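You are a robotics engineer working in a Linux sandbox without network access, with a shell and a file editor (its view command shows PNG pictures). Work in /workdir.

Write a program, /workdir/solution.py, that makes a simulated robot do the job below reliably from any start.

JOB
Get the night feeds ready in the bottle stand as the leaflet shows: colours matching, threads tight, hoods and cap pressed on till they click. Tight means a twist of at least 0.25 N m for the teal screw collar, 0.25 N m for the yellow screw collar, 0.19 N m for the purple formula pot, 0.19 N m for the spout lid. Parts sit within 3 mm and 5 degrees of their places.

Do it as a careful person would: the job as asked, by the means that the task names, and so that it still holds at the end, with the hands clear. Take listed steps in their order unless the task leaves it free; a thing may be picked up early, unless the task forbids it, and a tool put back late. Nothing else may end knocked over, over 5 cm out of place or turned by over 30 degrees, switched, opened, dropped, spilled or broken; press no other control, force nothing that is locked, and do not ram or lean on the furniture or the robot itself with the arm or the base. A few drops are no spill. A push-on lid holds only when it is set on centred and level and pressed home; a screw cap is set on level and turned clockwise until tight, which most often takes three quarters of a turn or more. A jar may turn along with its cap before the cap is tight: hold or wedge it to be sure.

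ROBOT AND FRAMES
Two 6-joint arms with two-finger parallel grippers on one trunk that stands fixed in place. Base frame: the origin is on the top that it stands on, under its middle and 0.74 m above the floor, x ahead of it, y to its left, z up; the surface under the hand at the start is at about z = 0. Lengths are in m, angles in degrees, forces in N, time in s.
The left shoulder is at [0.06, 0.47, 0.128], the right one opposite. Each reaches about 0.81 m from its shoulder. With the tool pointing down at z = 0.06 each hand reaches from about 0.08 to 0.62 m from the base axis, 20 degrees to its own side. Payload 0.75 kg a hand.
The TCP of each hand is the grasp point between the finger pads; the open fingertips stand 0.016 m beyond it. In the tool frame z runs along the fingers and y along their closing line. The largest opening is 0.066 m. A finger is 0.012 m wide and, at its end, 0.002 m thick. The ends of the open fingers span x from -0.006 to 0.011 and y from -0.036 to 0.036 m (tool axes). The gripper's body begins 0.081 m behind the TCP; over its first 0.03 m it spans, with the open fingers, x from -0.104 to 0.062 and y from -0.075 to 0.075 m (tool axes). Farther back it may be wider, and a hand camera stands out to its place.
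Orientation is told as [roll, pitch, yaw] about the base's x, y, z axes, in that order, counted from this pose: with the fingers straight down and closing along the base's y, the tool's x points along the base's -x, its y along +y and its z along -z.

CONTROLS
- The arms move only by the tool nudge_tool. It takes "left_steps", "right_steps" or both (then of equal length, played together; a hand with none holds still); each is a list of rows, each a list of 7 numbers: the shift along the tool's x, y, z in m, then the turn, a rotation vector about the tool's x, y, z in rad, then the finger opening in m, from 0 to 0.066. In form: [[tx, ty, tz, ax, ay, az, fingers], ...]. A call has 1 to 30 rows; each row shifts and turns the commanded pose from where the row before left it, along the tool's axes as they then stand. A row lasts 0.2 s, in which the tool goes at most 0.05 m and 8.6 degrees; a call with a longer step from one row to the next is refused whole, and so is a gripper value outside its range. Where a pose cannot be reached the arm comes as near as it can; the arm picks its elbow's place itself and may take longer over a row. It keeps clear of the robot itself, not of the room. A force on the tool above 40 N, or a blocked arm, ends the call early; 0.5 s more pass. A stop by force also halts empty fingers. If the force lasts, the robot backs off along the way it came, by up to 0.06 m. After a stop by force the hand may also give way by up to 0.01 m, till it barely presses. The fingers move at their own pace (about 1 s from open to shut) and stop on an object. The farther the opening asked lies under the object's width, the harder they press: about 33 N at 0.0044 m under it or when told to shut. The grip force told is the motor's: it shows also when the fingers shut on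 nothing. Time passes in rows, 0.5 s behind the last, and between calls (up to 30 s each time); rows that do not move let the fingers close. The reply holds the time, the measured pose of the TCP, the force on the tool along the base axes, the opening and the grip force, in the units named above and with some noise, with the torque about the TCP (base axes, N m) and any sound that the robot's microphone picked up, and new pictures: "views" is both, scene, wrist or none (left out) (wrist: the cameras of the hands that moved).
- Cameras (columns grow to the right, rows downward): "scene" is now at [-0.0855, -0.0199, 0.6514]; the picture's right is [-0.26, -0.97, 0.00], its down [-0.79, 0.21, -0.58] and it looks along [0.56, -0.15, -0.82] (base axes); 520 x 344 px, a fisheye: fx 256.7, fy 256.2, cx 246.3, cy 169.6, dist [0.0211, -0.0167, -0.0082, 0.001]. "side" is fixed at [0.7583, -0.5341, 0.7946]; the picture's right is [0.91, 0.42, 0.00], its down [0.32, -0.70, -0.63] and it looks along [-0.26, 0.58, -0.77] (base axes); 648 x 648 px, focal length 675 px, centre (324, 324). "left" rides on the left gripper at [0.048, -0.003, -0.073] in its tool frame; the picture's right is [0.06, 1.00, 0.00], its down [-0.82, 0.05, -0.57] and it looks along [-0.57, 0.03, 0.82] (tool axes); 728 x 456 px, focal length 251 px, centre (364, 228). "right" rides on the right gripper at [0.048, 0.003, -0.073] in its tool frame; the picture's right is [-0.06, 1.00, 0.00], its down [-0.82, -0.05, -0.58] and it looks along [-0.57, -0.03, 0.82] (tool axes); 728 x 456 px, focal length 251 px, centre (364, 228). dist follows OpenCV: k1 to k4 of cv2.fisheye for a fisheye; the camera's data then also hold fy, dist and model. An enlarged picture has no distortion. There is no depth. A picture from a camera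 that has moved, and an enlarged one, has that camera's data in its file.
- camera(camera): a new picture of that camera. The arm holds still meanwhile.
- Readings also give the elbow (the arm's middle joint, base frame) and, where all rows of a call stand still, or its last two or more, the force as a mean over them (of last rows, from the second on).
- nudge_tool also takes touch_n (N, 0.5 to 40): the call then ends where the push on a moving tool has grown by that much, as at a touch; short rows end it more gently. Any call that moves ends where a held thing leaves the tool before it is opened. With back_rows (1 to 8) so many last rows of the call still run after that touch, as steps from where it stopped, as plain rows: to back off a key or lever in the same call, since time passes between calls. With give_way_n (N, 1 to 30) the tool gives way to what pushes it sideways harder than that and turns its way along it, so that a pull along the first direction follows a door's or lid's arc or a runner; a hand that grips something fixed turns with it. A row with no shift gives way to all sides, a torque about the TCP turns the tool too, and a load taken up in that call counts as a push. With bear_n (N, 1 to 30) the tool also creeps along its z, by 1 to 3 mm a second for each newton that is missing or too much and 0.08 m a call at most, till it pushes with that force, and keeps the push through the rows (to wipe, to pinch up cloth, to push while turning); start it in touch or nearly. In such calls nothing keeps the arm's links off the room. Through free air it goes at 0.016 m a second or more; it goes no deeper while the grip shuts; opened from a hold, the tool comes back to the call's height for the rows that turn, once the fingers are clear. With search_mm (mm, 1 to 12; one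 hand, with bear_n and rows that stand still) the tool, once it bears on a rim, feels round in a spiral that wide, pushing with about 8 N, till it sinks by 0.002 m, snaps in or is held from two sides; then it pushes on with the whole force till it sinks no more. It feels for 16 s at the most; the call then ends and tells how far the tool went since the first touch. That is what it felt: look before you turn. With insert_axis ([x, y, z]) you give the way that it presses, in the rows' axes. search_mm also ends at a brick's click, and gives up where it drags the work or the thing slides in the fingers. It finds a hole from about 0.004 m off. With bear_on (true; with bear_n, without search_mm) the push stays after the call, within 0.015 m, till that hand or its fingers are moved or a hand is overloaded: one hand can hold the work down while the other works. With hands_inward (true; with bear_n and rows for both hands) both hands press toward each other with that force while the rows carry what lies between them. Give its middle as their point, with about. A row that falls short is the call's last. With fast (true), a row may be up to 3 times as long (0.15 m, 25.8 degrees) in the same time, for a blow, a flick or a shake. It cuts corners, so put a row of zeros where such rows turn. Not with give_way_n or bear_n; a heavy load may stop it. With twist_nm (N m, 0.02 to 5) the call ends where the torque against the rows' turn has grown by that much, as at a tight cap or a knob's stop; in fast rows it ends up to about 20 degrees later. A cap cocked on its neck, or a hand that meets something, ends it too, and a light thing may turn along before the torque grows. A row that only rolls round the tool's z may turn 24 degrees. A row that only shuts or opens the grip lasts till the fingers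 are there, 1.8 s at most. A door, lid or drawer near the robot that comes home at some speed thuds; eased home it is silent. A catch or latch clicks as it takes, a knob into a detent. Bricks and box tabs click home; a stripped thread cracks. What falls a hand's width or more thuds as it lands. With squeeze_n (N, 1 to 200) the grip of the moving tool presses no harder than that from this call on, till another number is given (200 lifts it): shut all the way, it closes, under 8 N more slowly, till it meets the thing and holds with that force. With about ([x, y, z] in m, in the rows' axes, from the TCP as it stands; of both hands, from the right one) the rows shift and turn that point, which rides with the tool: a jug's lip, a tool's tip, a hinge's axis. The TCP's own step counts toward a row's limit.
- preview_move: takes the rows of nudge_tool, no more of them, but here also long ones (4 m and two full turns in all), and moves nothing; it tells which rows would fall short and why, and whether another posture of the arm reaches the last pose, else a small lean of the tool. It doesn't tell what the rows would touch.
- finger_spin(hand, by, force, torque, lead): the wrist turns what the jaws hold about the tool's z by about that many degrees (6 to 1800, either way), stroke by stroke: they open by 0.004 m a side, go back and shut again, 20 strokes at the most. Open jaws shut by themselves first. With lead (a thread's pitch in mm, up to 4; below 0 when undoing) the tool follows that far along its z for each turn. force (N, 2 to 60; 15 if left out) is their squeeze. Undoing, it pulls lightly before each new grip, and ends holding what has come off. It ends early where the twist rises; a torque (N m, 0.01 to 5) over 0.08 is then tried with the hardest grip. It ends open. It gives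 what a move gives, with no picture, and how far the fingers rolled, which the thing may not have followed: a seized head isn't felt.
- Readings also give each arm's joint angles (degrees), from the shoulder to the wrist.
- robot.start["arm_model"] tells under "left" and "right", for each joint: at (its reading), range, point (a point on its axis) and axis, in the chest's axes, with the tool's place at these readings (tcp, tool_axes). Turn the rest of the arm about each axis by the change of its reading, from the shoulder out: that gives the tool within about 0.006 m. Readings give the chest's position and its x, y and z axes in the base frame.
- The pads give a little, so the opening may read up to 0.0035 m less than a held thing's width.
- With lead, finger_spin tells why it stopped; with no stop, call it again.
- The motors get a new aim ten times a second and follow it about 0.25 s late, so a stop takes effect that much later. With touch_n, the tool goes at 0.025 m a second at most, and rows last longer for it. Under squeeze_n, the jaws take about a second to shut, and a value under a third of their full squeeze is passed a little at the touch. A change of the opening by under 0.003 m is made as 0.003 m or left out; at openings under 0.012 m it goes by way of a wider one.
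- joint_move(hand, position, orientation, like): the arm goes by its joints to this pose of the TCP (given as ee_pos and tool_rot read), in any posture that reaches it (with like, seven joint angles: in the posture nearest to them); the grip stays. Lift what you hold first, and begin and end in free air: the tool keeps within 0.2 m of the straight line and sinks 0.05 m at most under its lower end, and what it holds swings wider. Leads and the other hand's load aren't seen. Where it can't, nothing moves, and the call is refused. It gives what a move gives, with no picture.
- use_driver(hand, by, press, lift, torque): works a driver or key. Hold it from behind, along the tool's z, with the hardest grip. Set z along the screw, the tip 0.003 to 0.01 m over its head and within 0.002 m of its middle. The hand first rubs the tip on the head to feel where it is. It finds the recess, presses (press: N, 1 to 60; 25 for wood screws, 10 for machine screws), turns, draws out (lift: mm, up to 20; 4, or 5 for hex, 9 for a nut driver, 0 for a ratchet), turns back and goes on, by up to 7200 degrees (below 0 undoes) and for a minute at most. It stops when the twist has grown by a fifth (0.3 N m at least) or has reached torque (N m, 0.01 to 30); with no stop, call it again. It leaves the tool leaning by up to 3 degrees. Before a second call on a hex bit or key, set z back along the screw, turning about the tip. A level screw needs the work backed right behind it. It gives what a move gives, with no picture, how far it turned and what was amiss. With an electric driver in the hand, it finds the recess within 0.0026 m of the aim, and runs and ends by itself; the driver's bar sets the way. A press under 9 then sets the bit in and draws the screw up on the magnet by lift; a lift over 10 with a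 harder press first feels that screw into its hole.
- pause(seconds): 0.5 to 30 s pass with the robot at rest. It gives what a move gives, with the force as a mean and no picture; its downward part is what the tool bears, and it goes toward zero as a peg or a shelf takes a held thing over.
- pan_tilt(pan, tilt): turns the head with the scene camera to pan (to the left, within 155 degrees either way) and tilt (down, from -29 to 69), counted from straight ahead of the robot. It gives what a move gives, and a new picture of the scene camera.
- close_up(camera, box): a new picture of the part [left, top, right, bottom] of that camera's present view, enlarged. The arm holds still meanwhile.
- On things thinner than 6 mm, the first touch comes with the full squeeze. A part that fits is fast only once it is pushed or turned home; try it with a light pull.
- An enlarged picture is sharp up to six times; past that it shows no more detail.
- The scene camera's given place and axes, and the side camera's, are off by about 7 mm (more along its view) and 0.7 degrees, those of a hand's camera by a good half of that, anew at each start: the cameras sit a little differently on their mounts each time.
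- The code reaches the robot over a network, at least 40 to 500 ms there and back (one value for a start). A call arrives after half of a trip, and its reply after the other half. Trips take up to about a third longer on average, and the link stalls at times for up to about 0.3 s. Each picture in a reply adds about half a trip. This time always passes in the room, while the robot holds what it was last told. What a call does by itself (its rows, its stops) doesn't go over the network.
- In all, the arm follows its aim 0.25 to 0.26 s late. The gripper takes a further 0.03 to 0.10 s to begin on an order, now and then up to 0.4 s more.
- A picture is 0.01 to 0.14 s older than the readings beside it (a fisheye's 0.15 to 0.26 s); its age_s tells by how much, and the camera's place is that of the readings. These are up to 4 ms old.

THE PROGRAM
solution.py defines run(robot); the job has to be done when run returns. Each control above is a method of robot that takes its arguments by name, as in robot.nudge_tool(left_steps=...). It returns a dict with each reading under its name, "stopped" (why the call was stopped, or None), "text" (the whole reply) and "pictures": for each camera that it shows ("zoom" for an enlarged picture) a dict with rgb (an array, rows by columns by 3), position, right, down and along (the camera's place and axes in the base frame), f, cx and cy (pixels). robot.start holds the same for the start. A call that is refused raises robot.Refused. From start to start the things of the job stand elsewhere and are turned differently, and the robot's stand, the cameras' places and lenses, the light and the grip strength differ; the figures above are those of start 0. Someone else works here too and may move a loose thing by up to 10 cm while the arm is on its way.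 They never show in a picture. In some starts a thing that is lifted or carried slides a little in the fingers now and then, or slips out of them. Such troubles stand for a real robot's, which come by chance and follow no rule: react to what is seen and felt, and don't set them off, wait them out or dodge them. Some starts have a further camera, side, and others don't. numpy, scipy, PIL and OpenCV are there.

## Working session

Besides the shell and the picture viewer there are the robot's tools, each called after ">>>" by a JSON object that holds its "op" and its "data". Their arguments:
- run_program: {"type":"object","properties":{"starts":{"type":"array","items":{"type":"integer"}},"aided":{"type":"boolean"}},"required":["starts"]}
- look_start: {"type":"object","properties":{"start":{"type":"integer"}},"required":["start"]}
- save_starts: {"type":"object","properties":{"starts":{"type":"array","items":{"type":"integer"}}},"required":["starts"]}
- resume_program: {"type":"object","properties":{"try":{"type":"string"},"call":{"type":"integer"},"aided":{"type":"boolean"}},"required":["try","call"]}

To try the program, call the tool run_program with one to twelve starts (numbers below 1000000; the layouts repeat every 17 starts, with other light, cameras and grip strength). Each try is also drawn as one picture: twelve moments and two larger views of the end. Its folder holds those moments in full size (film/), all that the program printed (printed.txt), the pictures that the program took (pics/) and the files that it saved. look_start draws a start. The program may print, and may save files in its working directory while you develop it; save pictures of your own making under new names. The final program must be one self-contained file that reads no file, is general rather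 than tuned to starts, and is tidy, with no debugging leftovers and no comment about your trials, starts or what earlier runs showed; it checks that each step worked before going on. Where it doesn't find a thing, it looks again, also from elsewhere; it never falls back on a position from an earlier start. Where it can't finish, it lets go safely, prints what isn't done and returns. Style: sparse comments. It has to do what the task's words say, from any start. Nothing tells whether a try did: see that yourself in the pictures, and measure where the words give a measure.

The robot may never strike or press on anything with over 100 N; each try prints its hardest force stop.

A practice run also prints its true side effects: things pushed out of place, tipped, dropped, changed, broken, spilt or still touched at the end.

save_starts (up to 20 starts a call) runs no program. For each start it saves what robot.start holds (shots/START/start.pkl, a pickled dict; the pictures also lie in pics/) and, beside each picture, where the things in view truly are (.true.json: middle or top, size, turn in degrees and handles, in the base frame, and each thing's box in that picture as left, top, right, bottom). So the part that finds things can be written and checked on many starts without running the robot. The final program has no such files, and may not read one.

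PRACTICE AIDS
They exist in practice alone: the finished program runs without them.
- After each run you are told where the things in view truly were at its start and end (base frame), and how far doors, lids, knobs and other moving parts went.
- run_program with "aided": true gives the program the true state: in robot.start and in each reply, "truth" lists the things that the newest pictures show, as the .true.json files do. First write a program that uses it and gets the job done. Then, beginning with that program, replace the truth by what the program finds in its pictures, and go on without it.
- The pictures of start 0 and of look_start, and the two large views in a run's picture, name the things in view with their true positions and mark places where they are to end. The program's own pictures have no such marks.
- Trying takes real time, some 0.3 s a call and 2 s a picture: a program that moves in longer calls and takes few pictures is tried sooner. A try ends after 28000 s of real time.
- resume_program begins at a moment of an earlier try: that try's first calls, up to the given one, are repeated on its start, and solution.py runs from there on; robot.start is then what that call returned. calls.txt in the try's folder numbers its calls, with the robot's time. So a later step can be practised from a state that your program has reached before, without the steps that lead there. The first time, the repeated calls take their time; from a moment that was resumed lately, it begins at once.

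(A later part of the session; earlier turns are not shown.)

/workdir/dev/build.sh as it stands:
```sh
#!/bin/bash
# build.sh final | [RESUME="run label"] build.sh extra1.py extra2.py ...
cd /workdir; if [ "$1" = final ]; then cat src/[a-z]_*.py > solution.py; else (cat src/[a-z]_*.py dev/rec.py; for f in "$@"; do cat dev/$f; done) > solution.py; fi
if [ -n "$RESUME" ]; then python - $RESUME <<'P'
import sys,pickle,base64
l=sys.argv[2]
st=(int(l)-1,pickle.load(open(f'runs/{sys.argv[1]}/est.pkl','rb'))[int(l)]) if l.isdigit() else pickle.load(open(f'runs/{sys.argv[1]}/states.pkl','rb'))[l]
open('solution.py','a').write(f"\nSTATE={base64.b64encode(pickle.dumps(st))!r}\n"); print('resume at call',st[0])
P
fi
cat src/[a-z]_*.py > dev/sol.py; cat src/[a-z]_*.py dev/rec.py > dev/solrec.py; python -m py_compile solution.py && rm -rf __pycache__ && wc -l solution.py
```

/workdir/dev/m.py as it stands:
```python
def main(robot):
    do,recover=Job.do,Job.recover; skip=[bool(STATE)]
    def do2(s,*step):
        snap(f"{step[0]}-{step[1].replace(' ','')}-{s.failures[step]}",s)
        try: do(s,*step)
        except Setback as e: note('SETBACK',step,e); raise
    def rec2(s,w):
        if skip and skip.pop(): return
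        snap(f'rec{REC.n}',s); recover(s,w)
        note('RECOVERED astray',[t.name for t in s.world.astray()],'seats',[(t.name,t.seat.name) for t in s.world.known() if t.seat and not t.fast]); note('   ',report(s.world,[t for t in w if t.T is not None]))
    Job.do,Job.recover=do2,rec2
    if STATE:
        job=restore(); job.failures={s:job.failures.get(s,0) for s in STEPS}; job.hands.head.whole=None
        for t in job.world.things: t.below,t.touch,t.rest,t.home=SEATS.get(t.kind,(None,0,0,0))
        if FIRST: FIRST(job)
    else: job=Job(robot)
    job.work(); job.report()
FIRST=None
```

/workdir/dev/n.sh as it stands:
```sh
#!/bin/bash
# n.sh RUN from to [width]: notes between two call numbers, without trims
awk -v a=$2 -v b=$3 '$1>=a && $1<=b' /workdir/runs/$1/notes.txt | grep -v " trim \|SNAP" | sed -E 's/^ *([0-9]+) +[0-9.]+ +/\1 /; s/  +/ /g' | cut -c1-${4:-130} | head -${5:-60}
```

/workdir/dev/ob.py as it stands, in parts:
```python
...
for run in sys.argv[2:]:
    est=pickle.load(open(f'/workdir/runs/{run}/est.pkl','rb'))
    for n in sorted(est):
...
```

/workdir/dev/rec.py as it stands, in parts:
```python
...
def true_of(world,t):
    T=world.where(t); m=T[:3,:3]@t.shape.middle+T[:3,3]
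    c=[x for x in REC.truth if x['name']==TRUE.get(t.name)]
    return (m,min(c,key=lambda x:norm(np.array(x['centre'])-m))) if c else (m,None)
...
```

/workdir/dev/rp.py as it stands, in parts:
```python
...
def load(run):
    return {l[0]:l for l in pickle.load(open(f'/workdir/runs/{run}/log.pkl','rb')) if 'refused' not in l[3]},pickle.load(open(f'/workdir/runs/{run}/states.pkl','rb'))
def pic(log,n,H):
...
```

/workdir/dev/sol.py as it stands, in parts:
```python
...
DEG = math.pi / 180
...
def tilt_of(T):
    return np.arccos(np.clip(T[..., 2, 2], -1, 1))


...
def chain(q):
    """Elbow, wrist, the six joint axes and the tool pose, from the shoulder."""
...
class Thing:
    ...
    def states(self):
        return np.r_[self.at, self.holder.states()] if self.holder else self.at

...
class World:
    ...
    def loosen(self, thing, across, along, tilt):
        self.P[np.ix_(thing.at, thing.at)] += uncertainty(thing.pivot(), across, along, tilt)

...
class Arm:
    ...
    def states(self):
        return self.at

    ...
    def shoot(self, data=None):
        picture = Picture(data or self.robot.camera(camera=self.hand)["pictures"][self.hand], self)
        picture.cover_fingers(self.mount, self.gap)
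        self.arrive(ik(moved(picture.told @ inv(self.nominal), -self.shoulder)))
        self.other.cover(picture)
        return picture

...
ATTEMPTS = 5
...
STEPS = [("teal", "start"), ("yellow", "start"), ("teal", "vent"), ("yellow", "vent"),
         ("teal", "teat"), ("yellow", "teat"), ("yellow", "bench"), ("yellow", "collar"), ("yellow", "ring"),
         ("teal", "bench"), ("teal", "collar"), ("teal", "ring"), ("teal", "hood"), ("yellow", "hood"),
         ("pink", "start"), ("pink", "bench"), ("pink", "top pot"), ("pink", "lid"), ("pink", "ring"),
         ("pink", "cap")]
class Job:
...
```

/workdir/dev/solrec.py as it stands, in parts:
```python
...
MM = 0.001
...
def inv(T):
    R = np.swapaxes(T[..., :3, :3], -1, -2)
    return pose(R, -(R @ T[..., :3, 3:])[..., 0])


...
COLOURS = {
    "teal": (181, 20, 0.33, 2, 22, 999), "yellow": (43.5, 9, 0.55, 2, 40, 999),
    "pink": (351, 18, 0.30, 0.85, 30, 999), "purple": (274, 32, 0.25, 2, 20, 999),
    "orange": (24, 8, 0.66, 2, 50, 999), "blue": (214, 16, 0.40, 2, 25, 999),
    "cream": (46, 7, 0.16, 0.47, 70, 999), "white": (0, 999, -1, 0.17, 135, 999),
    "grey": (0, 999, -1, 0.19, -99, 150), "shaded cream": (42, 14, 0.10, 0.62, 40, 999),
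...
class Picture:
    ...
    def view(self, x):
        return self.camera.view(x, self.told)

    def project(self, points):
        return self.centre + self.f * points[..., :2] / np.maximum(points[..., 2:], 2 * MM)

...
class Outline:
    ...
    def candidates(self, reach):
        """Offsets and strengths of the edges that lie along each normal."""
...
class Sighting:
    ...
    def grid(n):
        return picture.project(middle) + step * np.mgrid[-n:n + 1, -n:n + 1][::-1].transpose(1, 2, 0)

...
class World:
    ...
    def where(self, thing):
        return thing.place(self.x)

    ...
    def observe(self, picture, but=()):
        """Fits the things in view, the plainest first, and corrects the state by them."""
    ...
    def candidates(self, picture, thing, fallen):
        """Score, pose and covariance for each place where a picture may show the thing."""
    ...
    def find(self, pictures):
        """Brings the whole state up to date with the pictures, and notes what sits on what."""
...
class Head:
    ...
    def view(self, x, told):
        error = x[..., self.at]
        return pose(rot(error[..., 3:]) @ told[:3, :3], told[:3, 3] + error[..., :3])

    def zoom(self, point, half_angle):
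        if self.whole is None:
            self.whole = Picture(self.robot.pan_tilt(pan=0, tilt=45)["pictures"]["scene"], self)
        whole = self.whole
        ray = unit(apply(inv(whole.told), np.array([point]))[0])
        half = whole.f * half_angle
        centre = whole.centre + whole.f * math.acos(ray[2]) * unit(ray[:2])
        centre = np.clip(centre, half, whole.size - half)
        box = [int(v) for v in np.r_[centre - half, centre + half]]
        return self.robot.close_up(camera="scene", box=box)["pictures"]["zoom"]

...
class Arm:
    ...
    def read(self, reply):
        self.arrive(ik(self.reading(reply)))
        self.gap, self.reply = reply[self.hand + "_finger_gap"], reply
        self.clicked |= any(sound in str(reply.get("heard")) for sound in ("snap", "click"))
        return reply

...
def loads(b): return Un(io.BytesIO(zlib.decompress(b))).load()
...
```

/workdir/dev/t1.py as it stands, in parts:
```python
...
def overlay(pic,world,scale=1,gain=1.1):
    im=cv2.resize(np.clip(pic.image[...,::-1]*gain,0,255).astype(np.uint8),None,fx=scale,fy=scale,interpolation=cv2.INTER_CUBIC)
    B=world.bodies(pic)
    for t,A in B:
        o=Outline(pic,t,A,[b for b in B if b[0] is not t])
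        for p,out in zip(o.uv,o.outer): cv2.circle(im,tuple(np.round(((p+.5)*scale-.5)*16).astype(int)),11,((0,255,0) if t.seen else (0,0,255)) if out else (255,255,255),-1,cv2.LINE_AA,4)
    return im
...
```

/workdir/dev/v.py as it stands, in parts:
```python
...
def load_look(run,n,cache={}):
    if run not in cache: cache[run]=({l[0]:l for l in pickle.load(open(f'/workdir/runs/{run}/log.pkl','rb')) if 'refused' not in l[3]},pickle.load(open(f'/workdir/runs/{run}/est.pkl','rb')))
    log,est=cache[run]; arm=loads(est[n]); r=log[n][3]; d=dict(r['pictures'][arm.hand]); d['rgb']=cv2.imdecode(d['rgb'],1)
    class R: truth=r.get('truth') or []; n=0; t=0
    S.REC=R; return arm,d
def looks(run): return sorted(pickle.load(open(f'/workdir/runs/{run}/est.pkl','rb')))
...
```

```bash
cd /workdir; sed -n 19,60p src/c_vision.py; sed -n 154,242p src/c_vision.py; sed -n 125,138p src/b_shapes.py; grep -n '"vent"' -A3 src/b_shapes.py | head -8 | cut -c1-170
```

```text
class Picture:
    def __init__(self, data, camera):
        self.camera = camera
        self.f = float(data["f"])
        self.centre = np.array([data["cx"], data["cy"]], float) - 0.5
        u, _, vt = np.linalg.svd(np.array([data["right"], data["down"], data["along"]], float).T)
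        self.told = pose(u @ vt, data["position"])
        self.image = cv2.GaussianBlur((data["rgb"] * camera.balance).astype(np.float32), (0, 0), 0.7)
        self.hsv = cv2.cvtColor(cv2.GaussianBlur(self.image, (0, 0), 0.6), cv2.COLOR_RGB2HSV)
        self.size = np.array(self.image.shape[1::-1])
        self.covered = np.zeros(self.image.shape[:2], np.float32)
        self.veil = self.covered + 9
        self.mount, self.gap, self.maps = np.eye(4), 0.0, {}

    def view(self, x):
        return self.camera.view(x, self.told)

    def project(self, points):
        return self.centre + self.f * points[..., :2] / np.maximum(points[..., 2:], 2 * MM)

    def rays(self, uv):
        return np.concatenate([(uv - self.centre) / self.f, np.ones(uv.shape[:-1] + (1,))], -1)

    def inside(self, uv, margin=0):
        return np.all((uv >= margin) & (uv <= self.size - 1 - margin), -1)

    def sample(self, layer, uv):
        if not len(uv):
            return np.zeros(uv.shape[:-1] + layer.shape[2:])
        flat = uv.astype(np.float32).reshape(len(uv), -1, 2)
        found = cv2.remap(layer, flat, None, cv2.INTER_LINEAR, borderMode=cv2.BORDER_REPLICATE)
        return found.reshape(uv.shape[:-1] + layer.shape[2:])

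    def likeness(self, colour):
        """How well each pixel matches the colour, from 0 to 1."""
        if colour not in self.maps:
            hue, width, s0, s1, v0, v1 = COLOURS[colour]
            h, s, v = np.moveaxis(self.hsv, -1, 0)
            self.maps[colour] = (ramp((width - np.abs((h - hue + 180) % 360 - 180)) / (0.35 * width))
                                 * ramp((s - s0) / 0.1) * ramp((s1 - s) / 0.1)
                                 * ramp((v - v0) / 20) * ramp((v1 - v) / 20)).astype(np.float32)
        return self.maps[colour]
class Outline:
    """The edges of a thing that should show in a picture. Normals point away from its colour."""

    def __init__(self, picture, thing, A, others):
        self.picture, self.colour = picture, thing.colour
        distance = norm(A[:3, :3] @ thing.shape.middle + A[:3, 3])
        points, tangents = thing.shape.edges(inv(A)[:3, 3], max(3.5 * distance / picture.f, 1.3 * MM))
        seen = apply(A, points)
        uv, normals = picture.project(seen), picture.normals(seen, tangents @ A[:3, :3].T)
        aside = np.maximum(0.4 * MM * picture.f / np.maximum(seen[:, 2:], MM), 0.6) * normals
        bodies = [(thing, A)] + others
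        hits = nearest_hits(picture.rays(np.vstack([uv - aside, uv + aside, uv])), bodies)
        depth, who, own = [layer.reshape(3, -1) for layer in hits]
        alike = own & np.array([other.colour == thing.colour for other, _ in bodies])[who]
        keep = (picture.inside(uv, 4) & (seen[:, 2] > 0.02) & (depth[2] > seen[:, 2] - 1.5 * MM)
                & ((who == 0) & own)[:2].any(0) & ~picture.hidden(seen))
        normals[alike[1] & ~alike[0]] *= -1
        self.points, self.uv, self.normals = points[keep], uv[keep], normals[keep]
        self.outer = ~(alike[0] & alike[1])[keep]

    def candidates(self, reach):
        """Offsets and strengths of the edges that lie along each normal."""
        picture, n = self.picture, self.normals
        t = np.arange(-reach - 3, reach + 4.0)
        line = self.uv[:, None] + t[:, None] * n[:, None]
        band = line[:, :, None] + np.c_[-n[:, 1], n[:, 0]][:, None, None] * np.array([[-1.2], [0], [1.2]])
        rgb = picture.sample(picture.image, band).mean(2)
        shade = "shaded " + self.colour if "shaded " + self.colour in COLOURS else self.colour
        loose, like = [picture.sample(picture.likeness(c), band).mean(2) for c in (shade, self.colour)]
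        within, beyond = np.maximum(loose[:, :-6], loose[:, 1:-5]), np.minimum(like[:, 6:], like[:, 5:-1])
        slope = norm(rgb[:, 2:] - rgb[:, :-2])[:, 2:-2] / 2
        contrast = (slope / (0.03 * rgb.max(-1)[:, 3:-3] + 2)) ** 2
        outer = within * (1 - (0.3 if self.colour == "grey" else 0.95) * beyond)
        strength = np.where(self.outer[:, None], outer, 0.4 * within * beyond) * contrast / (1 + contrast)
        a, b, c = slope[:, :-2], slope[:, 1:-1], slope[:, 2:]
        between = np.clip(0.5 * (a - c) / np.minimum(a - 2 * b + c, -1e-6), -0.5, 0.5)
        return t[4:-4] + between, strength[:, 1:-1] * (b >= a) * (b > c) * picture.inside(line[:, 4:-4], 1)

    def best_shift(self, spread):
        """The shift of the whole outline, within this covariance, that best parts its colour off."""
        reach = np.minimum(3.5 * np.sqrt(np.diag(spread)), 90)
        step = max(1.5, reach.max() / 25)
        shifts = np.mgrid[-reach[0]:reach[0]:step, -reach[1]:reach[1]:step].reshape(2, -1).T
        like = cv2.GaussianBlur(self.picture.likeness(self.colour), (0, 0), step / 2)
        some = np.nonzero(self.outer)[0][::1 + self.outer.sum() // 80]
        uv, n = self.uv[some, None] + shifts, (1 + step) * self.normals[some, None]
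        score = (self.picture.sample(like, uv - n) - self.picture.sample(like, uv + n)).mean(0)
        return shifts[np.argmax(score - 0.01 * (shifts @ np.linalg.inv(spread) * shifts).sum(1))]


class Sighting:
    """A thing's pose in the camera frame, fitted to its edges from a guess with a covariance.
    H and g give the cost of small moves from that pose, support the share of edges found."""

    def __init__(self, picture, thing, guess, spread, others):
        self.A, self.support, self.edges = guess, 0.0, 0
        line = Outline(picture, thing, guess, others)
        self.edges = line.outer.sum()
        if self.edges < 10:
            return
        x, middle = np.zeros(6), np.tile(line.points.mean(0), (2, 1))
        J = self.rates(picture, middle, np.eye(2))
        pixels = J @ spread @ J.T + np.eye(2)
        if np.trace(pixels) > 4.0 ** 2 and thing.colour != "grey":
            x = spread @ J.T @ np.linalg.solve(pixels, line.best_shift(pixels))
        width = np.clip(math.sqrt(np.trace(pixels)), 2.0, 0.04 * np.ptp(line.uv, axis=0).max() + 1.5)
        for width in np.geomspace(width, 1.1, 2 + int(width > 2.5) + int(width > 4.5)):
            self.A = guess @ motion(x)
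            line = Outline(picture, thing, self.A, others)
            if line.outer.sum() < 10:
                return
            offsets, strength = line.candidates(int(2.5 * width + 3))
            for _ in range(4):
                self.A = guess @ motion(x)
                now = ((picture.project(apply(self.A, line.points)) - line.uv) * line.normals).sum(1)
                error = offsets - now[:, None]
                match = strength * np.exp(-0.5 * (error / width) ** 2)
                found = match.sum(1)
                error, found = (match * error).sum(1) / (found + 1e-9), found / (found + 0.15)
                J, weight = self.rates(picture, line.points, line.normals), found / width ** 2
                self.H, self.g = J.T @ (J * weight[:, None]), J.T @ (weight * error)
                x = np.linalg.solve(np.eye(6) + spread @ self.H, spread @ (self.g + self.H @ x))
        self.edges, self.support = line.outer.sum(), found[line.outer].mean()

    def rates(self, picture, points, normals):
        rates = picture.pixel_rates(apply(self.A, points), normals) @ self.A[:3, :3]
        return np.c_[rates, np.cross(points, rates)]


# Windows of hue (middle, half width), saturation and brightness, with the trays at grey 110.
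COLOURS = {
    "teal": (181, 20, 0.33, 2, 22, 999), "yellow": (43.5, 9, 0.55, 2, 40, 999),
    "pink": (351, 18, 0.30, 0.85, 30, 999), "purple": (274, 32, 0.25, 2, 20, 999),
    "orange": (24, 8, 0.66, 2, 50, 999), "blue": (214, 16, 0.40, 2, 25, 999),
    "cream": (46, 7, 0.16, 0.47, 70, 999), "white": (0, 999, -1, 0.17, 135, 999),
    "grey": (0, 999, -1, 0.19, -99, 150), "shaded cream": (42, 14, 0.10, 0.62, 40, 999),
    "shaded white": (0, 999, -1, 0.30, 40, 999), "wood": (33, 12, 0.22, 0.7, 30, 999),
    "shaded teal": (184, 30, 0.14, 2, 2, 999), "shaded purple": (270, 45, 0.13, 2, 2, 999),
    "shaded yellow": (45, 12, 0.42, 2, 12, 999), "shaded pink": (348, 24, 0.18, 0.9, 10, 999),
    "shaded blue": (214, 22, 0.25, 2, 5, 999), "shaded orange": (22, 11, 0.5, 2, 15, 999),
}


101:    "vent": [(0, 0), (2, 0), (3.8, 4), (3.8, 62), (14, 62), (16.5, 66), (16.5, 68.5), (21, 68.5),
102-             (21, 71), (11.5, 71), (11.5, 79.4), (9.9, 81), (0, 81)],
103-    "teat": [(12, 0), (21, 0), (21, 2.6), (15.4, 2.6), (15.4, 12.3), (13.6, 18.2), (7.4, 23.7),
104-             (5.1, 28.2), (5.1, 30.5), (5.8, 35.3), (3.5, 40), (0, 40)],
--
119:    ("bottle", "ring", 19.6, 0, 0), ("vent", "bottle", 38, 31.5, 31.5), ("teat", "vent", 81, 71, 71),
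120-    ("collar", "bottle", 105, 94, 88), ("hood", "collar", 19, 12.3, 11.2),
121-    ("base pot", "ring", 19.6, 0, 0), ("top pot", "base pot", 42, 38, 34),
```

```bash
cd /workdir/dev; sed -n 90,104p ../src/c_vision.py; sed -n 243,269p ../src/c_vision.py; cat > tmp1.py <<'E'
from v import *
for n,pts in ((95,[(365,50),(300,70),(365,185),(400,178)]),(88,[(355,168),(355,182),(400,182),(350,100)])):
    arm,d=load_look('032_start59',n); p=arm.shoot(d); print(n,arm.balance*100,[p.hsv[y,x]*[1,100,1] for x,y in pts])
print(looks('032_start59')[40:90])
E
python tmp1.py; python v.py 032_start59 183 191 244 250 0,0,728,456 2>&1 | tail -1
```

```text
def white_balance(pictures):
    """Gains that make the trays, the least coloured part of the work area, a grey of 110."""
    grid = np.mgrid[0.36:0.65:0.005, -0.42:0.46:0.005, 0:1].reshape(3, -1).T
    pixels = []
    for picture in pictures:
        points = apply(inv(picture.told), grid)
        uv = picture.project(points)
        uv = uv[picture.inside(uv) & (points[:, 2] > 0.05) & (norm(points) < 1.1)]
        pixels.append(picture.sample(picture.image, uv)[picture.sample(picture.covered, uv) < 0.5])
    pixels = np.vstack(pixels)
    pixels = pixels[pixels.max(1) > 0.45 * np.median(pixels.max(1))]
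    saturation = 1 - pixels.min(1) / pixels.max(1)
    return 110 / np.median(pixels[saturation <= np.quantile(saturation, 0.2)], 0)


def match_colour(picture, thing, A, others, reach):
    """Slides the thing's coloured area over the picture: the best score and its shift in pixels."""
    shape = thing.shape
    middle = A[:3, :3] @ shape.middle + A[:3, 3]
    radius = shape.bound * picture.f * norm(middle) / middle[2] ** 2
    step = radius / 22
    half, slide = 26, int(reach * picture.f / middle[2] / step) + 1

    def grid(n):
        return picture.project(middle) + step * np.mgrid[-n:n + 1, -n:n + 1][::-1].transpose(1, 2, 0)

    _, _, own = nearest_hits(picture.rays(grid(half).reshape(-1, 2)), [(thing, A)])
    own = own.reshape(2 * half + 1, -1).astype(np.float32)
    around = cv2.dilate(own, np.ones((9, 9))) - cv2.dilate(own, np.ones((2, 2)))
    uv = grid(half + slide)
    depth, who, theirs = [a.reshape(uv.shape[:2]) for a in nearest_hits(picture.rays(uv.reshape(-1, 2)), others)]
    alike = np.float32(theirs & np.array([other.colour == thing.colour for other, _ in others] + [False])[who])
    free = np.float32((np.minimum(depth, picture.sample(picture.veil, uv)) > middle[2]) & picture.inside(uv)
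                      & (picture.sample(picture.covered, uv) + cv2.dilate(alike, np.ones((3, 3))) < 0.5))
    seen = picture.sample(picture.likeness(thing.colour), uv) * free
    hit, shown, spill = [cv2.matchTemplate(a, b, cv2.TM_CCORR) for a, b in
                         ((seen, own), (free, own), (seen, around))]
    score = hit / (0.75 * shown + 0.25 * own.sum() + 1.5 * spill + 1)
    row, column = np.unravel_index(score.argmax(), score.shape)
    return score[row, column], step * (np.array([column, row]) - slide)


95 [90.0 93.8 98.6] [array([176.9, 78.0, 45.0]), array([167.5, 50.4, 36.3]), array([213.3, 67.8, 38.4]), array([219.6, 31.9, 60.1])]
88 [90.0 93.8 98.6] [array([216.2, 31.9, 47.8]), array([211.9, 68.3, 37.5]), array([216.4, 23.3, 52.1]), array([213.0, 68.4, 45.6])]
[122, 124, 125, 129, 131, 135, 137, 140, 142, 145, 181, 183, 185, 188, 191, 195, 198, 200, 202, 204, 240, 242, 244, 247, 250, 253, 254, 262, 264, 266, 267, 272, 274, 276, 277, 285, 287, 289, 290, 298, 300, 302, 303, 311, 313, 318, 324, 329, 365, 367]
```

View /workdir/dev/m.png

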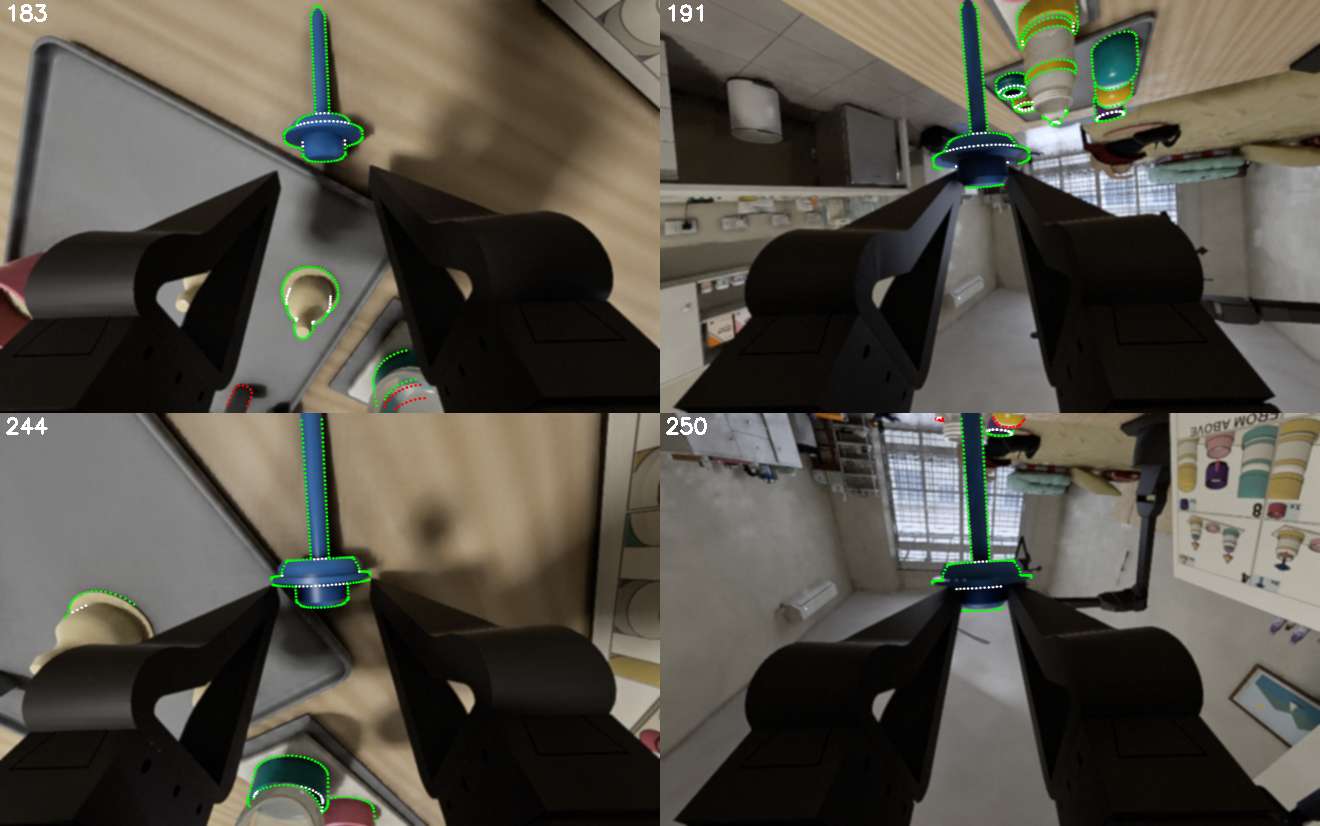

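```bash
cd /workdir/dev; cat > rp3.py <<'E'
# rp3.py RUN reclabel from to thing : replays the find() calls of a recovery; prints sightings of the thing; m.png crops
import sys,pickle,solrec as S
from solrec import *
from t1 import overlay
from plot import grid
run,n0,n1,name=sys.argv[1],int(sys.argv[2]),int(sys.argv[3]),sys.argv[4]
class R: truth=[]; n=0; t=0
S.REC=R
log={l[0]:l for l in pickle.load(open(f'/workdir/runs/{run}/log.pkl','rb')) if 'refused' not in l[3]}
est=pickle.load(open(f'/workdir/runs/{run}/est.pkl','rb'))
arm=loads(est[n0]); H=arm.H; w=H.world; t=[x for x in w.things if x.name==name][0]; ims=[]
def data(l,c): d=dict(l[3]['pictures'][c]); d['rgb']=cv2.imdecode(d['rgb'],1); return d
for n in range(n0,n1+1):
    l=log[n]
    for a in H.arms:
        if a.hand+'_ee_pos' in l[3]: a.read(l[3])
    if l[1]=='close_up': p=Picture(data(l,'zoom'),H.head)
    elif l[1]=='camera': a=[a for a in H.arms if a.hand==l[2]['camera']][0]; p=a.shoot(data(l,a.hand))
    else: continue
    t.sighting=None; w.observe(p)
    if t.sighting and t.sighting.edges>15:
        c=sorted(w.candidates(p,t,False),key=lambda c:-c[0])[:1]
        print(n,l[1],f's{t.sighting.support:.2f}/{t.sighting.edges}',t.missed,[(round(s,2),T[:3,3]/MM) for s,T,_ in c])
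        A=inv(p.view(w.x))@w.where(t); m=A[:3,:3]@t.shape.middle+A[:3,3]; u=p.project(m); r=1.3*t.shape.bound*p.f/m[2]; k=165/r
        im=overlay(p,w,k); im=cv2.getRectSubPix(im,(330,330),(float(u[0]*k),float(u[1]*k))); cv2.putText(im,str(n),(5,20),0,.7,(255,255,255),2); ims.append(im)
grid(ims[:8],4,'m.png')
E
python rp3.py 032_start59 131 178 "teal bottle" 2>&1 | tail -20
```

```text
131 camera s0.62/92 False [(np.float64(0.29), array([524.6, -43.0, 11.4]))]
145 camera s0.21/44 True []
148 close_up s0.20/112 True []
156 camera s0.18/45 True []
159 camera s0.15/61 True []
162 camera s0.20/48 True []
170 camera s0.46/42 True []
173 camera s0.33/62 True []
```

View /workdir/dev/m.png

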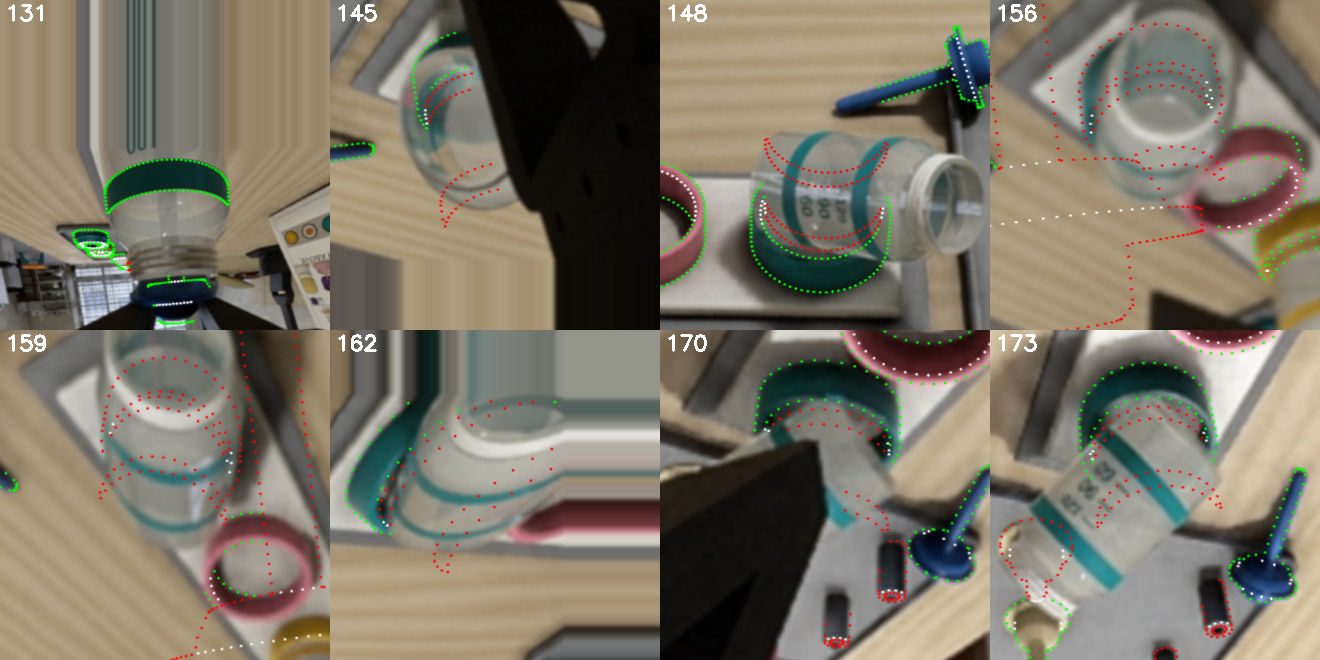

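```bash
cd /workdir/dev; cat > stop.py <<'E'
def upto(n,attempts=5):
    global ATTEMPTS
    STEPS[n:]=[]; ATTEMPTS=attempts
E
cat > x.py <<'E'
def FIRST(job):
    upto(3,1); job.recover=lambda w:None
E
python - <<'E'
import pickle; print({k:v[0] for k,v in pickle.load(open('/workdir/runs/032_start59/states.pkl','rb')).items() if v[0]<200})
E
RESUME="032_start59 teal-vent-0" ./build.sh m.py stop.py x.py; grep -n "^def ramp" -A2 ../src/c_vision.py; grep -n '"bottle": \[' -A4 ../src/b_shapes.py | cut -c1-170
```

```text
{'rec0': 0, 'teal-start-0': 26, 'yellow-start-0': 51, 'teal-vent-0': 75, 'rec131': 131, 'teal-vent-1': 178, 'rec191': 191}
resume at call 75
2167 solution.py
15:def ramp(x):
16-    return np.clip(x + 0.5, 0, 1)
17-
98:    "bottle": [(0, 0, "x"), (24, 0, "x"), (27, 3, "x"), (27, 23.1), (27, 31.2, "x"), (27, 64.3),
99-               (27, 73.3, "x"), (27, 76, "x"), (25, 81, "x"), (20, 86, "x"), (20, 100, "x"),
100-               (18, 100, "x"), (18, 86, "x"), (0, 3)],
101-    "vent": [(0, 0), (2, 0), (3.8, 4), (3.8, 62), (14, 62), (16.5, 66), (16.5, 68.5), (21, 68.5),
102-             (21, 71), (11.5, 71), (11.5, 79.4), (9.9, 81), (0, 81)],
```

>>> {"op": "resume_program", "data": {"try": "032_start59", "call": 75, "aided": true}}

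```text
start 59: the program ran to its end; ended at 112 s after 0 calls; force stops 0; side effects: none; picture: runs/033_start59/film.png
truly, at the start (base frame, m): bottle stand middle [0.516, 0.048, 0.018], turned 89.0 degrees; teal feeding bottle middle [0.45, -0.31, 0.054], turned 90.0 degrees; vent tube middle [0.566, -0.237, 0.017], turned 176.0 degrees; silicone teat middle [0.505, -0.212, 0.024], turned -73.0 degrees; yellow feeding bottle middle [0.369, -0.198, 0.05], turned -16.0 degrees; vent tube middle [0.617, -0.086, 0.015], turned 11.0 degrees; silicone teat middle [0.487, -0.143, 0.024], turned 171.0 degrees; pink formula pot middle [0.567, -0.31, 0.025], turned 90.0 degrees; teal screw collar middle [0.606, 0.25, 0.014], turned 0.0 degrees; teal bottle hood middle [0.45, 0.25, 0.031], turned 0.0 degrees; yellow screw collar middle [0.606, 0.33, 0.014], turned 0.0 degrees; yellow bottle hood middle [0.45, 0.33, 0.031], turned 0.0 degrees; purple formula pot middle [0.458, 0.41, 0.029], turned 90.0 degrees; spout lid middle [0.567, 0.41, 0.023], turned 90.0 degrees; spout cap middle [0.528, 0.29, 0.012], turned 0.0 degrees; green toddler t-shirt middle [0.501, -0.52, 0.022], its own corners (two of the hem, then the upper outer ends) [[0.455, -0.464, 0.016], [0.487, -0.467, 0.001], [0.472, -0.523, 0.001], [0.604, -0.466, 0.001]], the middle of its top edge [0.516, -0.554, 0.004], 23% lying open
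truly, at the end (base frame, m): bottle stand middle [0.516, 0.048, 0.018], turned 89.0 degrees; teal feeding bottle middle [0.514, -0.036, 0.062], turned 110.0 degrees; vent tube middle [0.566, -0.237, 0.017], turned 176.0 degrees; silicone teat middle [0.505, -0.212, 0.024], turned -73.0 degrees; yellow feeding bottle middle [0.517, 0.133, 0.062], turned -46.0 degrees; vent tube middle [0.617, -0.086, 0.015], turned 11.0 degrees; silicone teat middle [0.487, -0.143, 0.024], turned 171.0 degrees; pink formula pot middle [0.567, -0.31, 0.025], turned 90.0 degrees; teal screw collar middle [0.606, 0.25, 0.014], turned 0.0 degrees; teal bottle hood middle [0.45, 0.25, 0.031], turned 0.0 degrees; yellow screw collar middle [0.606, 0.33, 0.014], turned 0.0 degrees; yellow bottle hood middle [0.45, 0.33, 0.031], turned 0.0 degrees; purple formula pot middle [0.458, 0.41, 0.029], turned 90.0 degrees; spout lid middle [0.567, 0.41, 0.023], turned 90.0 degrees; spout cap middle [0.528, 0.29, 0.012], turned 0.0 degrees; silicone mat middle [0.516, 0.048, 0.002], turned 89.0 degrees
^^^^
  File "solution.py", line 2146, in do2
    snap(f"{step[0]}-{step[1].replace(' ','')}-{s.failures[step]}",s)
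    ~~~~^^^^^^^^^^^^^^^^^^^^^^^^^^^^^^^^^^^^^^^^^^^^^^^^^^^^^^^^^^^^^
  File "solution.py", line 2078, in snap
    def snap(label,o): REC.states[label]=(REC.n,dumps(o)); note('SNAP',label)
                                                ~~~~~^^^
  File "solution.py", line 2076, in dumps
    def dumps(o): b=io.BytesIO(); Pk(b).dump(o); return zlib.compress(b.getvalue())
                                  ~~~~~~~~~~^^^
AttributeError: Can't get local object 'FIRST.<locals>.<lambda>'
```

```bash
cd /workdir/dev; cat > x.py <<'E'
def FIRST(job):
    upto(3,1); Job.recover=lambda s,w:None
E
RESUME="032_start59 teal-vent-0" ./build.sh m.py stop.py x.py
```

```text
resume at call 75
2167 solution.py
```

>>> {"op": "resume_program", "data": {"try": "032_start59", "call": 75, "aided": true}}

```text
start 59: the program ran to its end; ended at 218 s after 63 calls; force stops 0; side effects: feed vent is still touched; picture: runs/034_start59/film.png
truly, at the start (base frame, m): bottle stand middle [0.516, 0.048, 0.018], turned 89.0 degrees; teal feeding bottle middle [0.45, -0.31, 0.054], turned 90.0 degrees; vent tube middle [0.566, -0.237, 0.017], turned 176.0 degrees; silicone teat middle [0.505, -0.212, 0.024], turned -73.0 degrees; yellow feeding bottle middle [0.369, -0.198, 0.05], turned -16.0 degrees; vent tube middle [0.617, -0.086, 0.015], turned 11.0 degrees; silicone teat middle [0.487, -0.143, 0.024], turned 171.0 degrees; pink formula pot middle [0.567, -0.31, 0.025], turned 90.0 degrees; teal screw collar middle [0.606, 0.25, 0.014], turned 0.0 degrees; teal bottle hood middle [0.45, 0.25, 0.031], turned 0.0 degrees; yellow screw collar middle [0.606, 0.33, 0.014], turned 0.0 degrees; yellow bottle hood middle [0.45, 0.33, 0.031], turned 0.0 degrees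; purple formula pot middle [0.458, 0.41, 0.029], turned 90.0 degrees; spout lid middle [0.567, 0.41, 0.023], turned 90.0 degrees; spout cap middle [0.528, 0.29, 0.012], turned 0.0 degrees; green toddler t-shirt middle [0.501, -0.52, 0.022], its own corners (two of the hem, then the upper outer ends) [[0.455, -0.464, 0.016], [0.487, -0.467, 0.001], [0.472, -0.523, 0.001], [0.604, -0.466, 0.001]], the middle of its top edge [0.516, -0.554, 0.004], 23% lying open
truly, at the end (base frame, m): bottle stand middle [0.516, 0.048, 0.018], turned 89.0 degrees; teal feeding bottle middle [0.514, -0.038, 0.062], turned 112.0 degrees; vent tube middle [0.515, -0.042, 0.087], turned -163.0 degrees; silicone teat middle [0.505, -0.212, 0.024], turned -73.0 degrees; yellow feeding bottle middle [0.517, 0.133, 0.062], turned -46.0 degrees; vent tube middle [0.617, -0.086, 0.015], turned 11.0 degrees; silicone teat middle [0.487, -0.143, 0.024], turned 171.0 degrees; pink formula pot middle [0.567, -0.31, 0.025], turned 90.0 degrees; teal screw collar middle [0.606, 0.25, 0.014], turned 0.0 degrees; teal bottle hood middle [0.45, 0.25, 0.031], turned 0.0 degrees; yellow screw collar middle [0.606, 0.33, 0.014], turned 0.0 degrees; yellow bottle hood middle [0.45, 0.33, 0.031], turned 0.0 degrees; purple formula pot middle [0.458, 0.41, 0.029], turned 90.0 degrees; spout lid middle [0.567, 0.41, 0.023], turned 90.0 degrees; spout cap middle [0.528, 0.29, 0.012], turned 0.0 degrees; silicone mat middle [0.516, 0.048, 0.002], turned 89.0 degrees
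The blue vent does not go down; looking again.
Not done: vent for the teal bottle.
```

```bash
cd /workdir/dev; ./n.sh 034_start59 80 112 170 40 | grep "look" | cut -c1-165
```

```text
80 look vent s0.80/143 t74.8 true[566, -237, 17] err[7.9 -5.1 -0.0] T75 y176 | bottle s0.72/41 t0.0 true[514, -36, 62] err[9.0 -4.7 0.1] T0 y110 
82 look vent s0.77/183 t74.7 true[566, -237, 17] err[7.8 -5.0 -0.0] T75 y176 | bottle s0.67/18 t0.0 true[514, -36, 62] err[9.0 -4.7 0.0] T0 y110 
85 look vent s0.80/148 t74.6 true[565, -238, 48] err[8.3 -4.6 -1.0] T75 y176 | bottle UNSEEN s0.00/0 t0.0 true[514, -36, 62] err[9.0 -4.7 0.0] T0 y110 
88 look vent s0.68/147 t4.8 true[514, -38, 165] err[8.6 0.8 2.6] T1 y-166 | bottle UNSEEN s0.00/0 t0.0 true[514, -36, 62] err[9.1 -4.7 0.0] T0 y110 
91 look vent s0.50/64 t5.7 true[514, -41, 95] err[8.1 3.7 2.5] T6 y-166 | bottle s0.73/65 t0.0 true[514, -36, 62] err[9.1 -4.7 0.0] T0 y110 
96 look vent UNSEEN s0.51/34 t1.0 true[517, -45, 88] err[6.8 4.7 1.1] T13 y-166 | bottle s0.67/93 t0.0 true[514, -36, 62] err[9.0 -4.8 -0.1] T0 y110 
98 look vent UNSEEN s0.41/50 t1.4 true[517, -45, 88] err[7.2 4.1 0.8] T13 y-166 | bottle s0.65/92 t0.1 true[514, -36, 62] err[9.0 -5.0 -0.1] T0 y110 
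100 look vent UNSEEN s0.54/60 t0.2 true[509, -43, 95] err[14.1 2.2 -0.4] T12 y-165 | bottle s0.53/71 t0.1 true[514, -36, 62] err[9.0 -5.1 -0.1] T0 y110 
105 look vent UNSEEN s0.35/43 t1.4 true[516, -41, 88] err[7.7 2.5 1.9] T10 y-164 | bottle s0.62/96 t0.1 true[515, -35, 62] err[8.0 -5.7 -0.2] T1 y111 
107 look vent s0.53/45 t1.1 true[515, -39, 87] err[9.1 0.9 0.6] T6 y-164 | bottle s0.60/96 t0.1 true[514, -36, 62] err[8.9 -5.0 -0.2] T0 y111 
109 look vent s0.61/43 t0.8 true[514, -40, 87] err[9.2 1.4 0.6] T5 y-164 | bottle s0.63/94 t0.1 true[514, -37, 62] err[8.4 -4.6 -0.3] T1 y111 
111 look vent s0.52/75 t1.6 true[513, -44, 91] err[8.1 0.1 -0.3] T6 y-163 | bottle s0.65/92 t0.1 true[514, -36, 62] err[8.4 -5.8 -0.3] T0 y111 
```

```bash
cd /workdir/dev; python - <<'E'
import glob,re,collections
for d in sorted(glob.glob('/workdir/runs/02[6-9]_*')+glob.glob('/workdir/runs/030_*')):
    out=[]
    for l in open(d+'/notes.txt'):
        m=re.match(r' *(\d+) +[\d.]+ +look (\w+) (UNSEEN )?s([\d.]+)/(\d+) t([\d.]+) true\[([^\]]*)\] err\[([^\]]*)\] T(\d+)',l)
        if m and m.group(2)=='vent' and abs(float(m.group(6))-float(m.group(9)))>3 and float(m.group(9))<40: out.append(f"{m.group(1)}:{m.group(6)}/{m.group(9)}")
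    if out: print(d[-11:],len(out),' '.join(out[:8]))
E
cat > tmp1.py <<'E'
from v import *
import solrec
def test(tag):
    o=[]
    for run,n in (('032_start59',88),('034_start59',88),('032_start59',91),('032_start59',250),('032_start59',191)):
        arm,d=load_look(run,n); a=arm.held.T[:3,2].copy(); p=arm.shoot(d); arm.world.observe(p); o.append(f"{np.degrees(np.arccos(min(1,a@arm.held.T[:3,2]))):.1f}/{arm.held.seen:.2f}")
    print(tag,o)
test('base')
COLOURS['shaded blue']=(214,26,0.13,2,5,999); test('loose')
COLOURS['blue']=(214,16,0.28,2,25,999); test('both')
COLOURS['blue']=(214,16,0.33,2,25,999); test('both33')
E
python tmp1.py
```

```text
/027_start2 2 176:0.6/4 178:0.9/4
/028_start8 2 132:0.9/5 134:0.4/7
030_start44 4 94:0.1/7 99:2.7/7 103:1.2/5 110:1.0/9
030_start48 4 162:1.9/9 169:0.6/11 171:1.2/11 173:0.3/11
030_start49 4 109:4.0/0 115:1.5/5 124:1.6/5 128:0.2/4
base ['5.7/0.70', '4.7/0.68', '3.0/0.51', '1.7/0.78', '0.3/0.77']
loose ['0.5/0.79', '0.4/0.77', '0.6/0.54', '0.4/0.79', '0.3/0.80']
both ['0.5/0.79', '0.4/0.77', '0.5/0.49', '0.4/0.79', '0.4/0.78']
both33 ['0.5/0.79', '0.4/0.78', '0.5/0.51', '0.5/0.79', '0.3/0.78']
```

```bash
cd /workdir/dev; cat > chain.py <<'E'
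# replays the looks of each carry of a kind with the present code; prints |est-true| tilt at the last looks
import sys,glob,re,pickle,os
from v import *
def cases(kind,pats):
    out=[]
    for d in sorted(sum([glob.glob(f'/workdir/runs/{p}*') for p in pats],[])):
        run=os.path.basename(d); cur=None; L=None
        for l in open(d+'/notes.txt'):
            m=re.match(r' *(\d+) +[\d.]+ +(\w+) (.*)',l)
            if not m: continue
            n,k,r=int(m.group(1)),m.group(2),m.group(3)
            if k=='PLAN': cur=r.split()[1]; L=None
            if k=='grip' and cur==kind and 'squeeze' in r: L=[]; out.append((run,L))
            if k in('SITS','SETBACK','SCREW'): L=None
            if k=='look' and L is not None: L.append(n)
    return out
def pack(kind,pats):
    P=[]
    for run,L in cases(kind,pats):
        log={l[0]:l for l in pickle.load(open(f'/workdir/runs/{run}/log.pkl','rb')) if l[0] in L and 'refused' not in l[3]} ; est=pickle.load(open(f'/workdir/runs/{run}/est.pkl','rb'))
        L=[n for n in L if loads(est[n]).held is not None][:9]
        if len(L)>2: P.append((run,est[L[0]],[(n,log[n][3]) for n in L]))
    pickle.dump(P,open(f'chain_{kind}.pkl','wb'))
def play(kind):
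    res=[]
    for run,st,rs in pickle.load(open(f'chain_{kind}.pkl','rb')):
        arm=loads(st); w=arm.world; t=arm.held; es=[]
        for i,(n,r) in enumerate(rs):
            d=dict(r['pictures'][arm.hand]); d['rgb']=cv2.imdecode(d['rgb'],1); arm.gap=r[arm.hand+'_finger_gap'] if arm.hand+'_finger_gap' in r else arm.gap
            if i: w.loosen(t,.3*MM,.3*MM,.7*DEG)
            p=arm.shoot(d); w.observe(p)
            if not t.seen and RELOOK(t): w.loosen(t,3*MM,4*MM,8*DEG); w.observe(p)
            S.REC.truth=r.get('truth') or []; m,x=true_of(w,t)
            if x: es.append((abs(tilt_of(w.where(t))/DEG-x.get('tilt',0)),t.seen))
        if es: res.append((run[-7:],rs[0][0],max(e for e,_ in es),np.mean([s for _,s in es])))
    e=np.array([r[2] for r in res]); print(len(e),'mean max err',e.mean().round(2),'seen',np.mean([r[3] for r in res]).round(2),[f"{r[0]}@{r[1]}:{r[2]:.0f}" for r in res if r[2]>2.5])
RELOOK=lambda t:True
class R: truth=[]; n=0; t=0
S.REC=R
if __name__=='__main__': pack(sys.argv[1],sys.argv[2:]); play(sys.argv[1])
E
sed -n 53p rec.py | cut -c150-400; time python chain.py vent 027 028 029 030 034 2>&1 | tail -3
```

```text
EG:.1f}"+(f" true{[round(v*1000) for v in x['centre']]} err{(m-x['centre'])/MM} T{x['tilt']} y{x['yaw']:.0f}" if x else f" {m/MM}"))
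38 mean max err 2.73 seen 0.75 ['_start2@163:3', '_start7@261:22', 'start13@253:3', 'start16@167:3', '_start8@129:6', 'start34@116:4', 'start43@111:3', 'start44@87:7', 'start48@152:11', 'start49@109:4', 'start59@85:9']
real	1m22.529s
user	1m30.318s
sys	0m4.725s
```

```bash
cd /workdir/dev; cat > tmp1.py <<'E'
from chain import *
import chain
COLOURS['shaded blue']=(214,26,0.13,2,5,999); play('vent')
chain.RELOOK=lambda t:False; play('vent')
COLOURS['shaded blue']=(214,32,0.07,2,5,999); play('vent')
E
python tmp1.py; ./n.sh 030_start48 150 173 170 40 | grep "look" | cut -c1-150; python v.py 030_start48 152 155 162 169 240,20,490,270 2>&1 | tail -1
```

```text
38 mean max err 2.41 seen 0.8 ['_start7@261:21', 'start13@253:3', 'start16@167:3', '_start8@129:6', 'start34@116:3', 'start44@87:6', 'start48@152:5', 'start49@109:4', 'start59@85:6']
38 mean max err 2.41 seen 0.8 ['_start7@261:21', 'start13@253:3', 'start16@167:3', '_start8@129:6', 'start34@116:3', 'start44@87:6', 'start48@152:5', 'start49@109:4', 'start59@85:6']
38 mean max err 2.35 seen 0.81 ['_start7@261:21', 'start13@253:3', 'start16@167:3', '_start8@129:5', 'start34@116:4', 'start44@87:4', 'start48@152:5', 'start49@109:4', 'start59@85:6']
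152 look vent s0.72/164 t72.7 true[612, -215, 50] err[-0.7 -13.9 -3.6] T76 y39 | bottle UNSEEN s0.80/68 t0.0 true[508, 135, 62] err[3.1 -14.0 0.2] T0 
156 look vent s0.61/160 t5.5 true[505, 131, 173] err[5.7 -7.8 -0.6] T3 y-175 | bottle UNSEEN s0.80/68 t0.0 true[508, 135, 62] err[3.1 -13.9 0.2] T0 y-
162 look vent s0.54/80 t1.9 true[503, 130, 93] err[6.8 -5.7 0.4] T9 y-174 | bottle s0.84/70 t0.0 true[508, 135, 62] err[3.1 -14.0 0.1] T0 y-93 
169 look vent UNSEEN s0.31/52 t0.6 true[507, 127, 89] err[5.4 -6.6 0.1] T11 y-175 | bottle s0.86/96 t0.0 true[508, 135, 62] err[3.2 -14.3 0.0] T0 y-93
171 look vent UNSEEN s0.29/50 t1.2 true[508, 128, 88] err[4.8 -7.1 0.6] T11 y-175 | bottle s0.86/96 t0.1 true[508, 135, 62] err[3.3 -14.3 0.0] T0 y-93
173 look vent UNSEEN s0.32/56 t0.3 true[506, 127, 90] err[4.6 -6.9 0.0] T11 y-175 | bottle s0.85/96 t0.1 true[508, 135, 62] err[3.3 -14.2 0.0] T0 y-93
KeyError: 155
```

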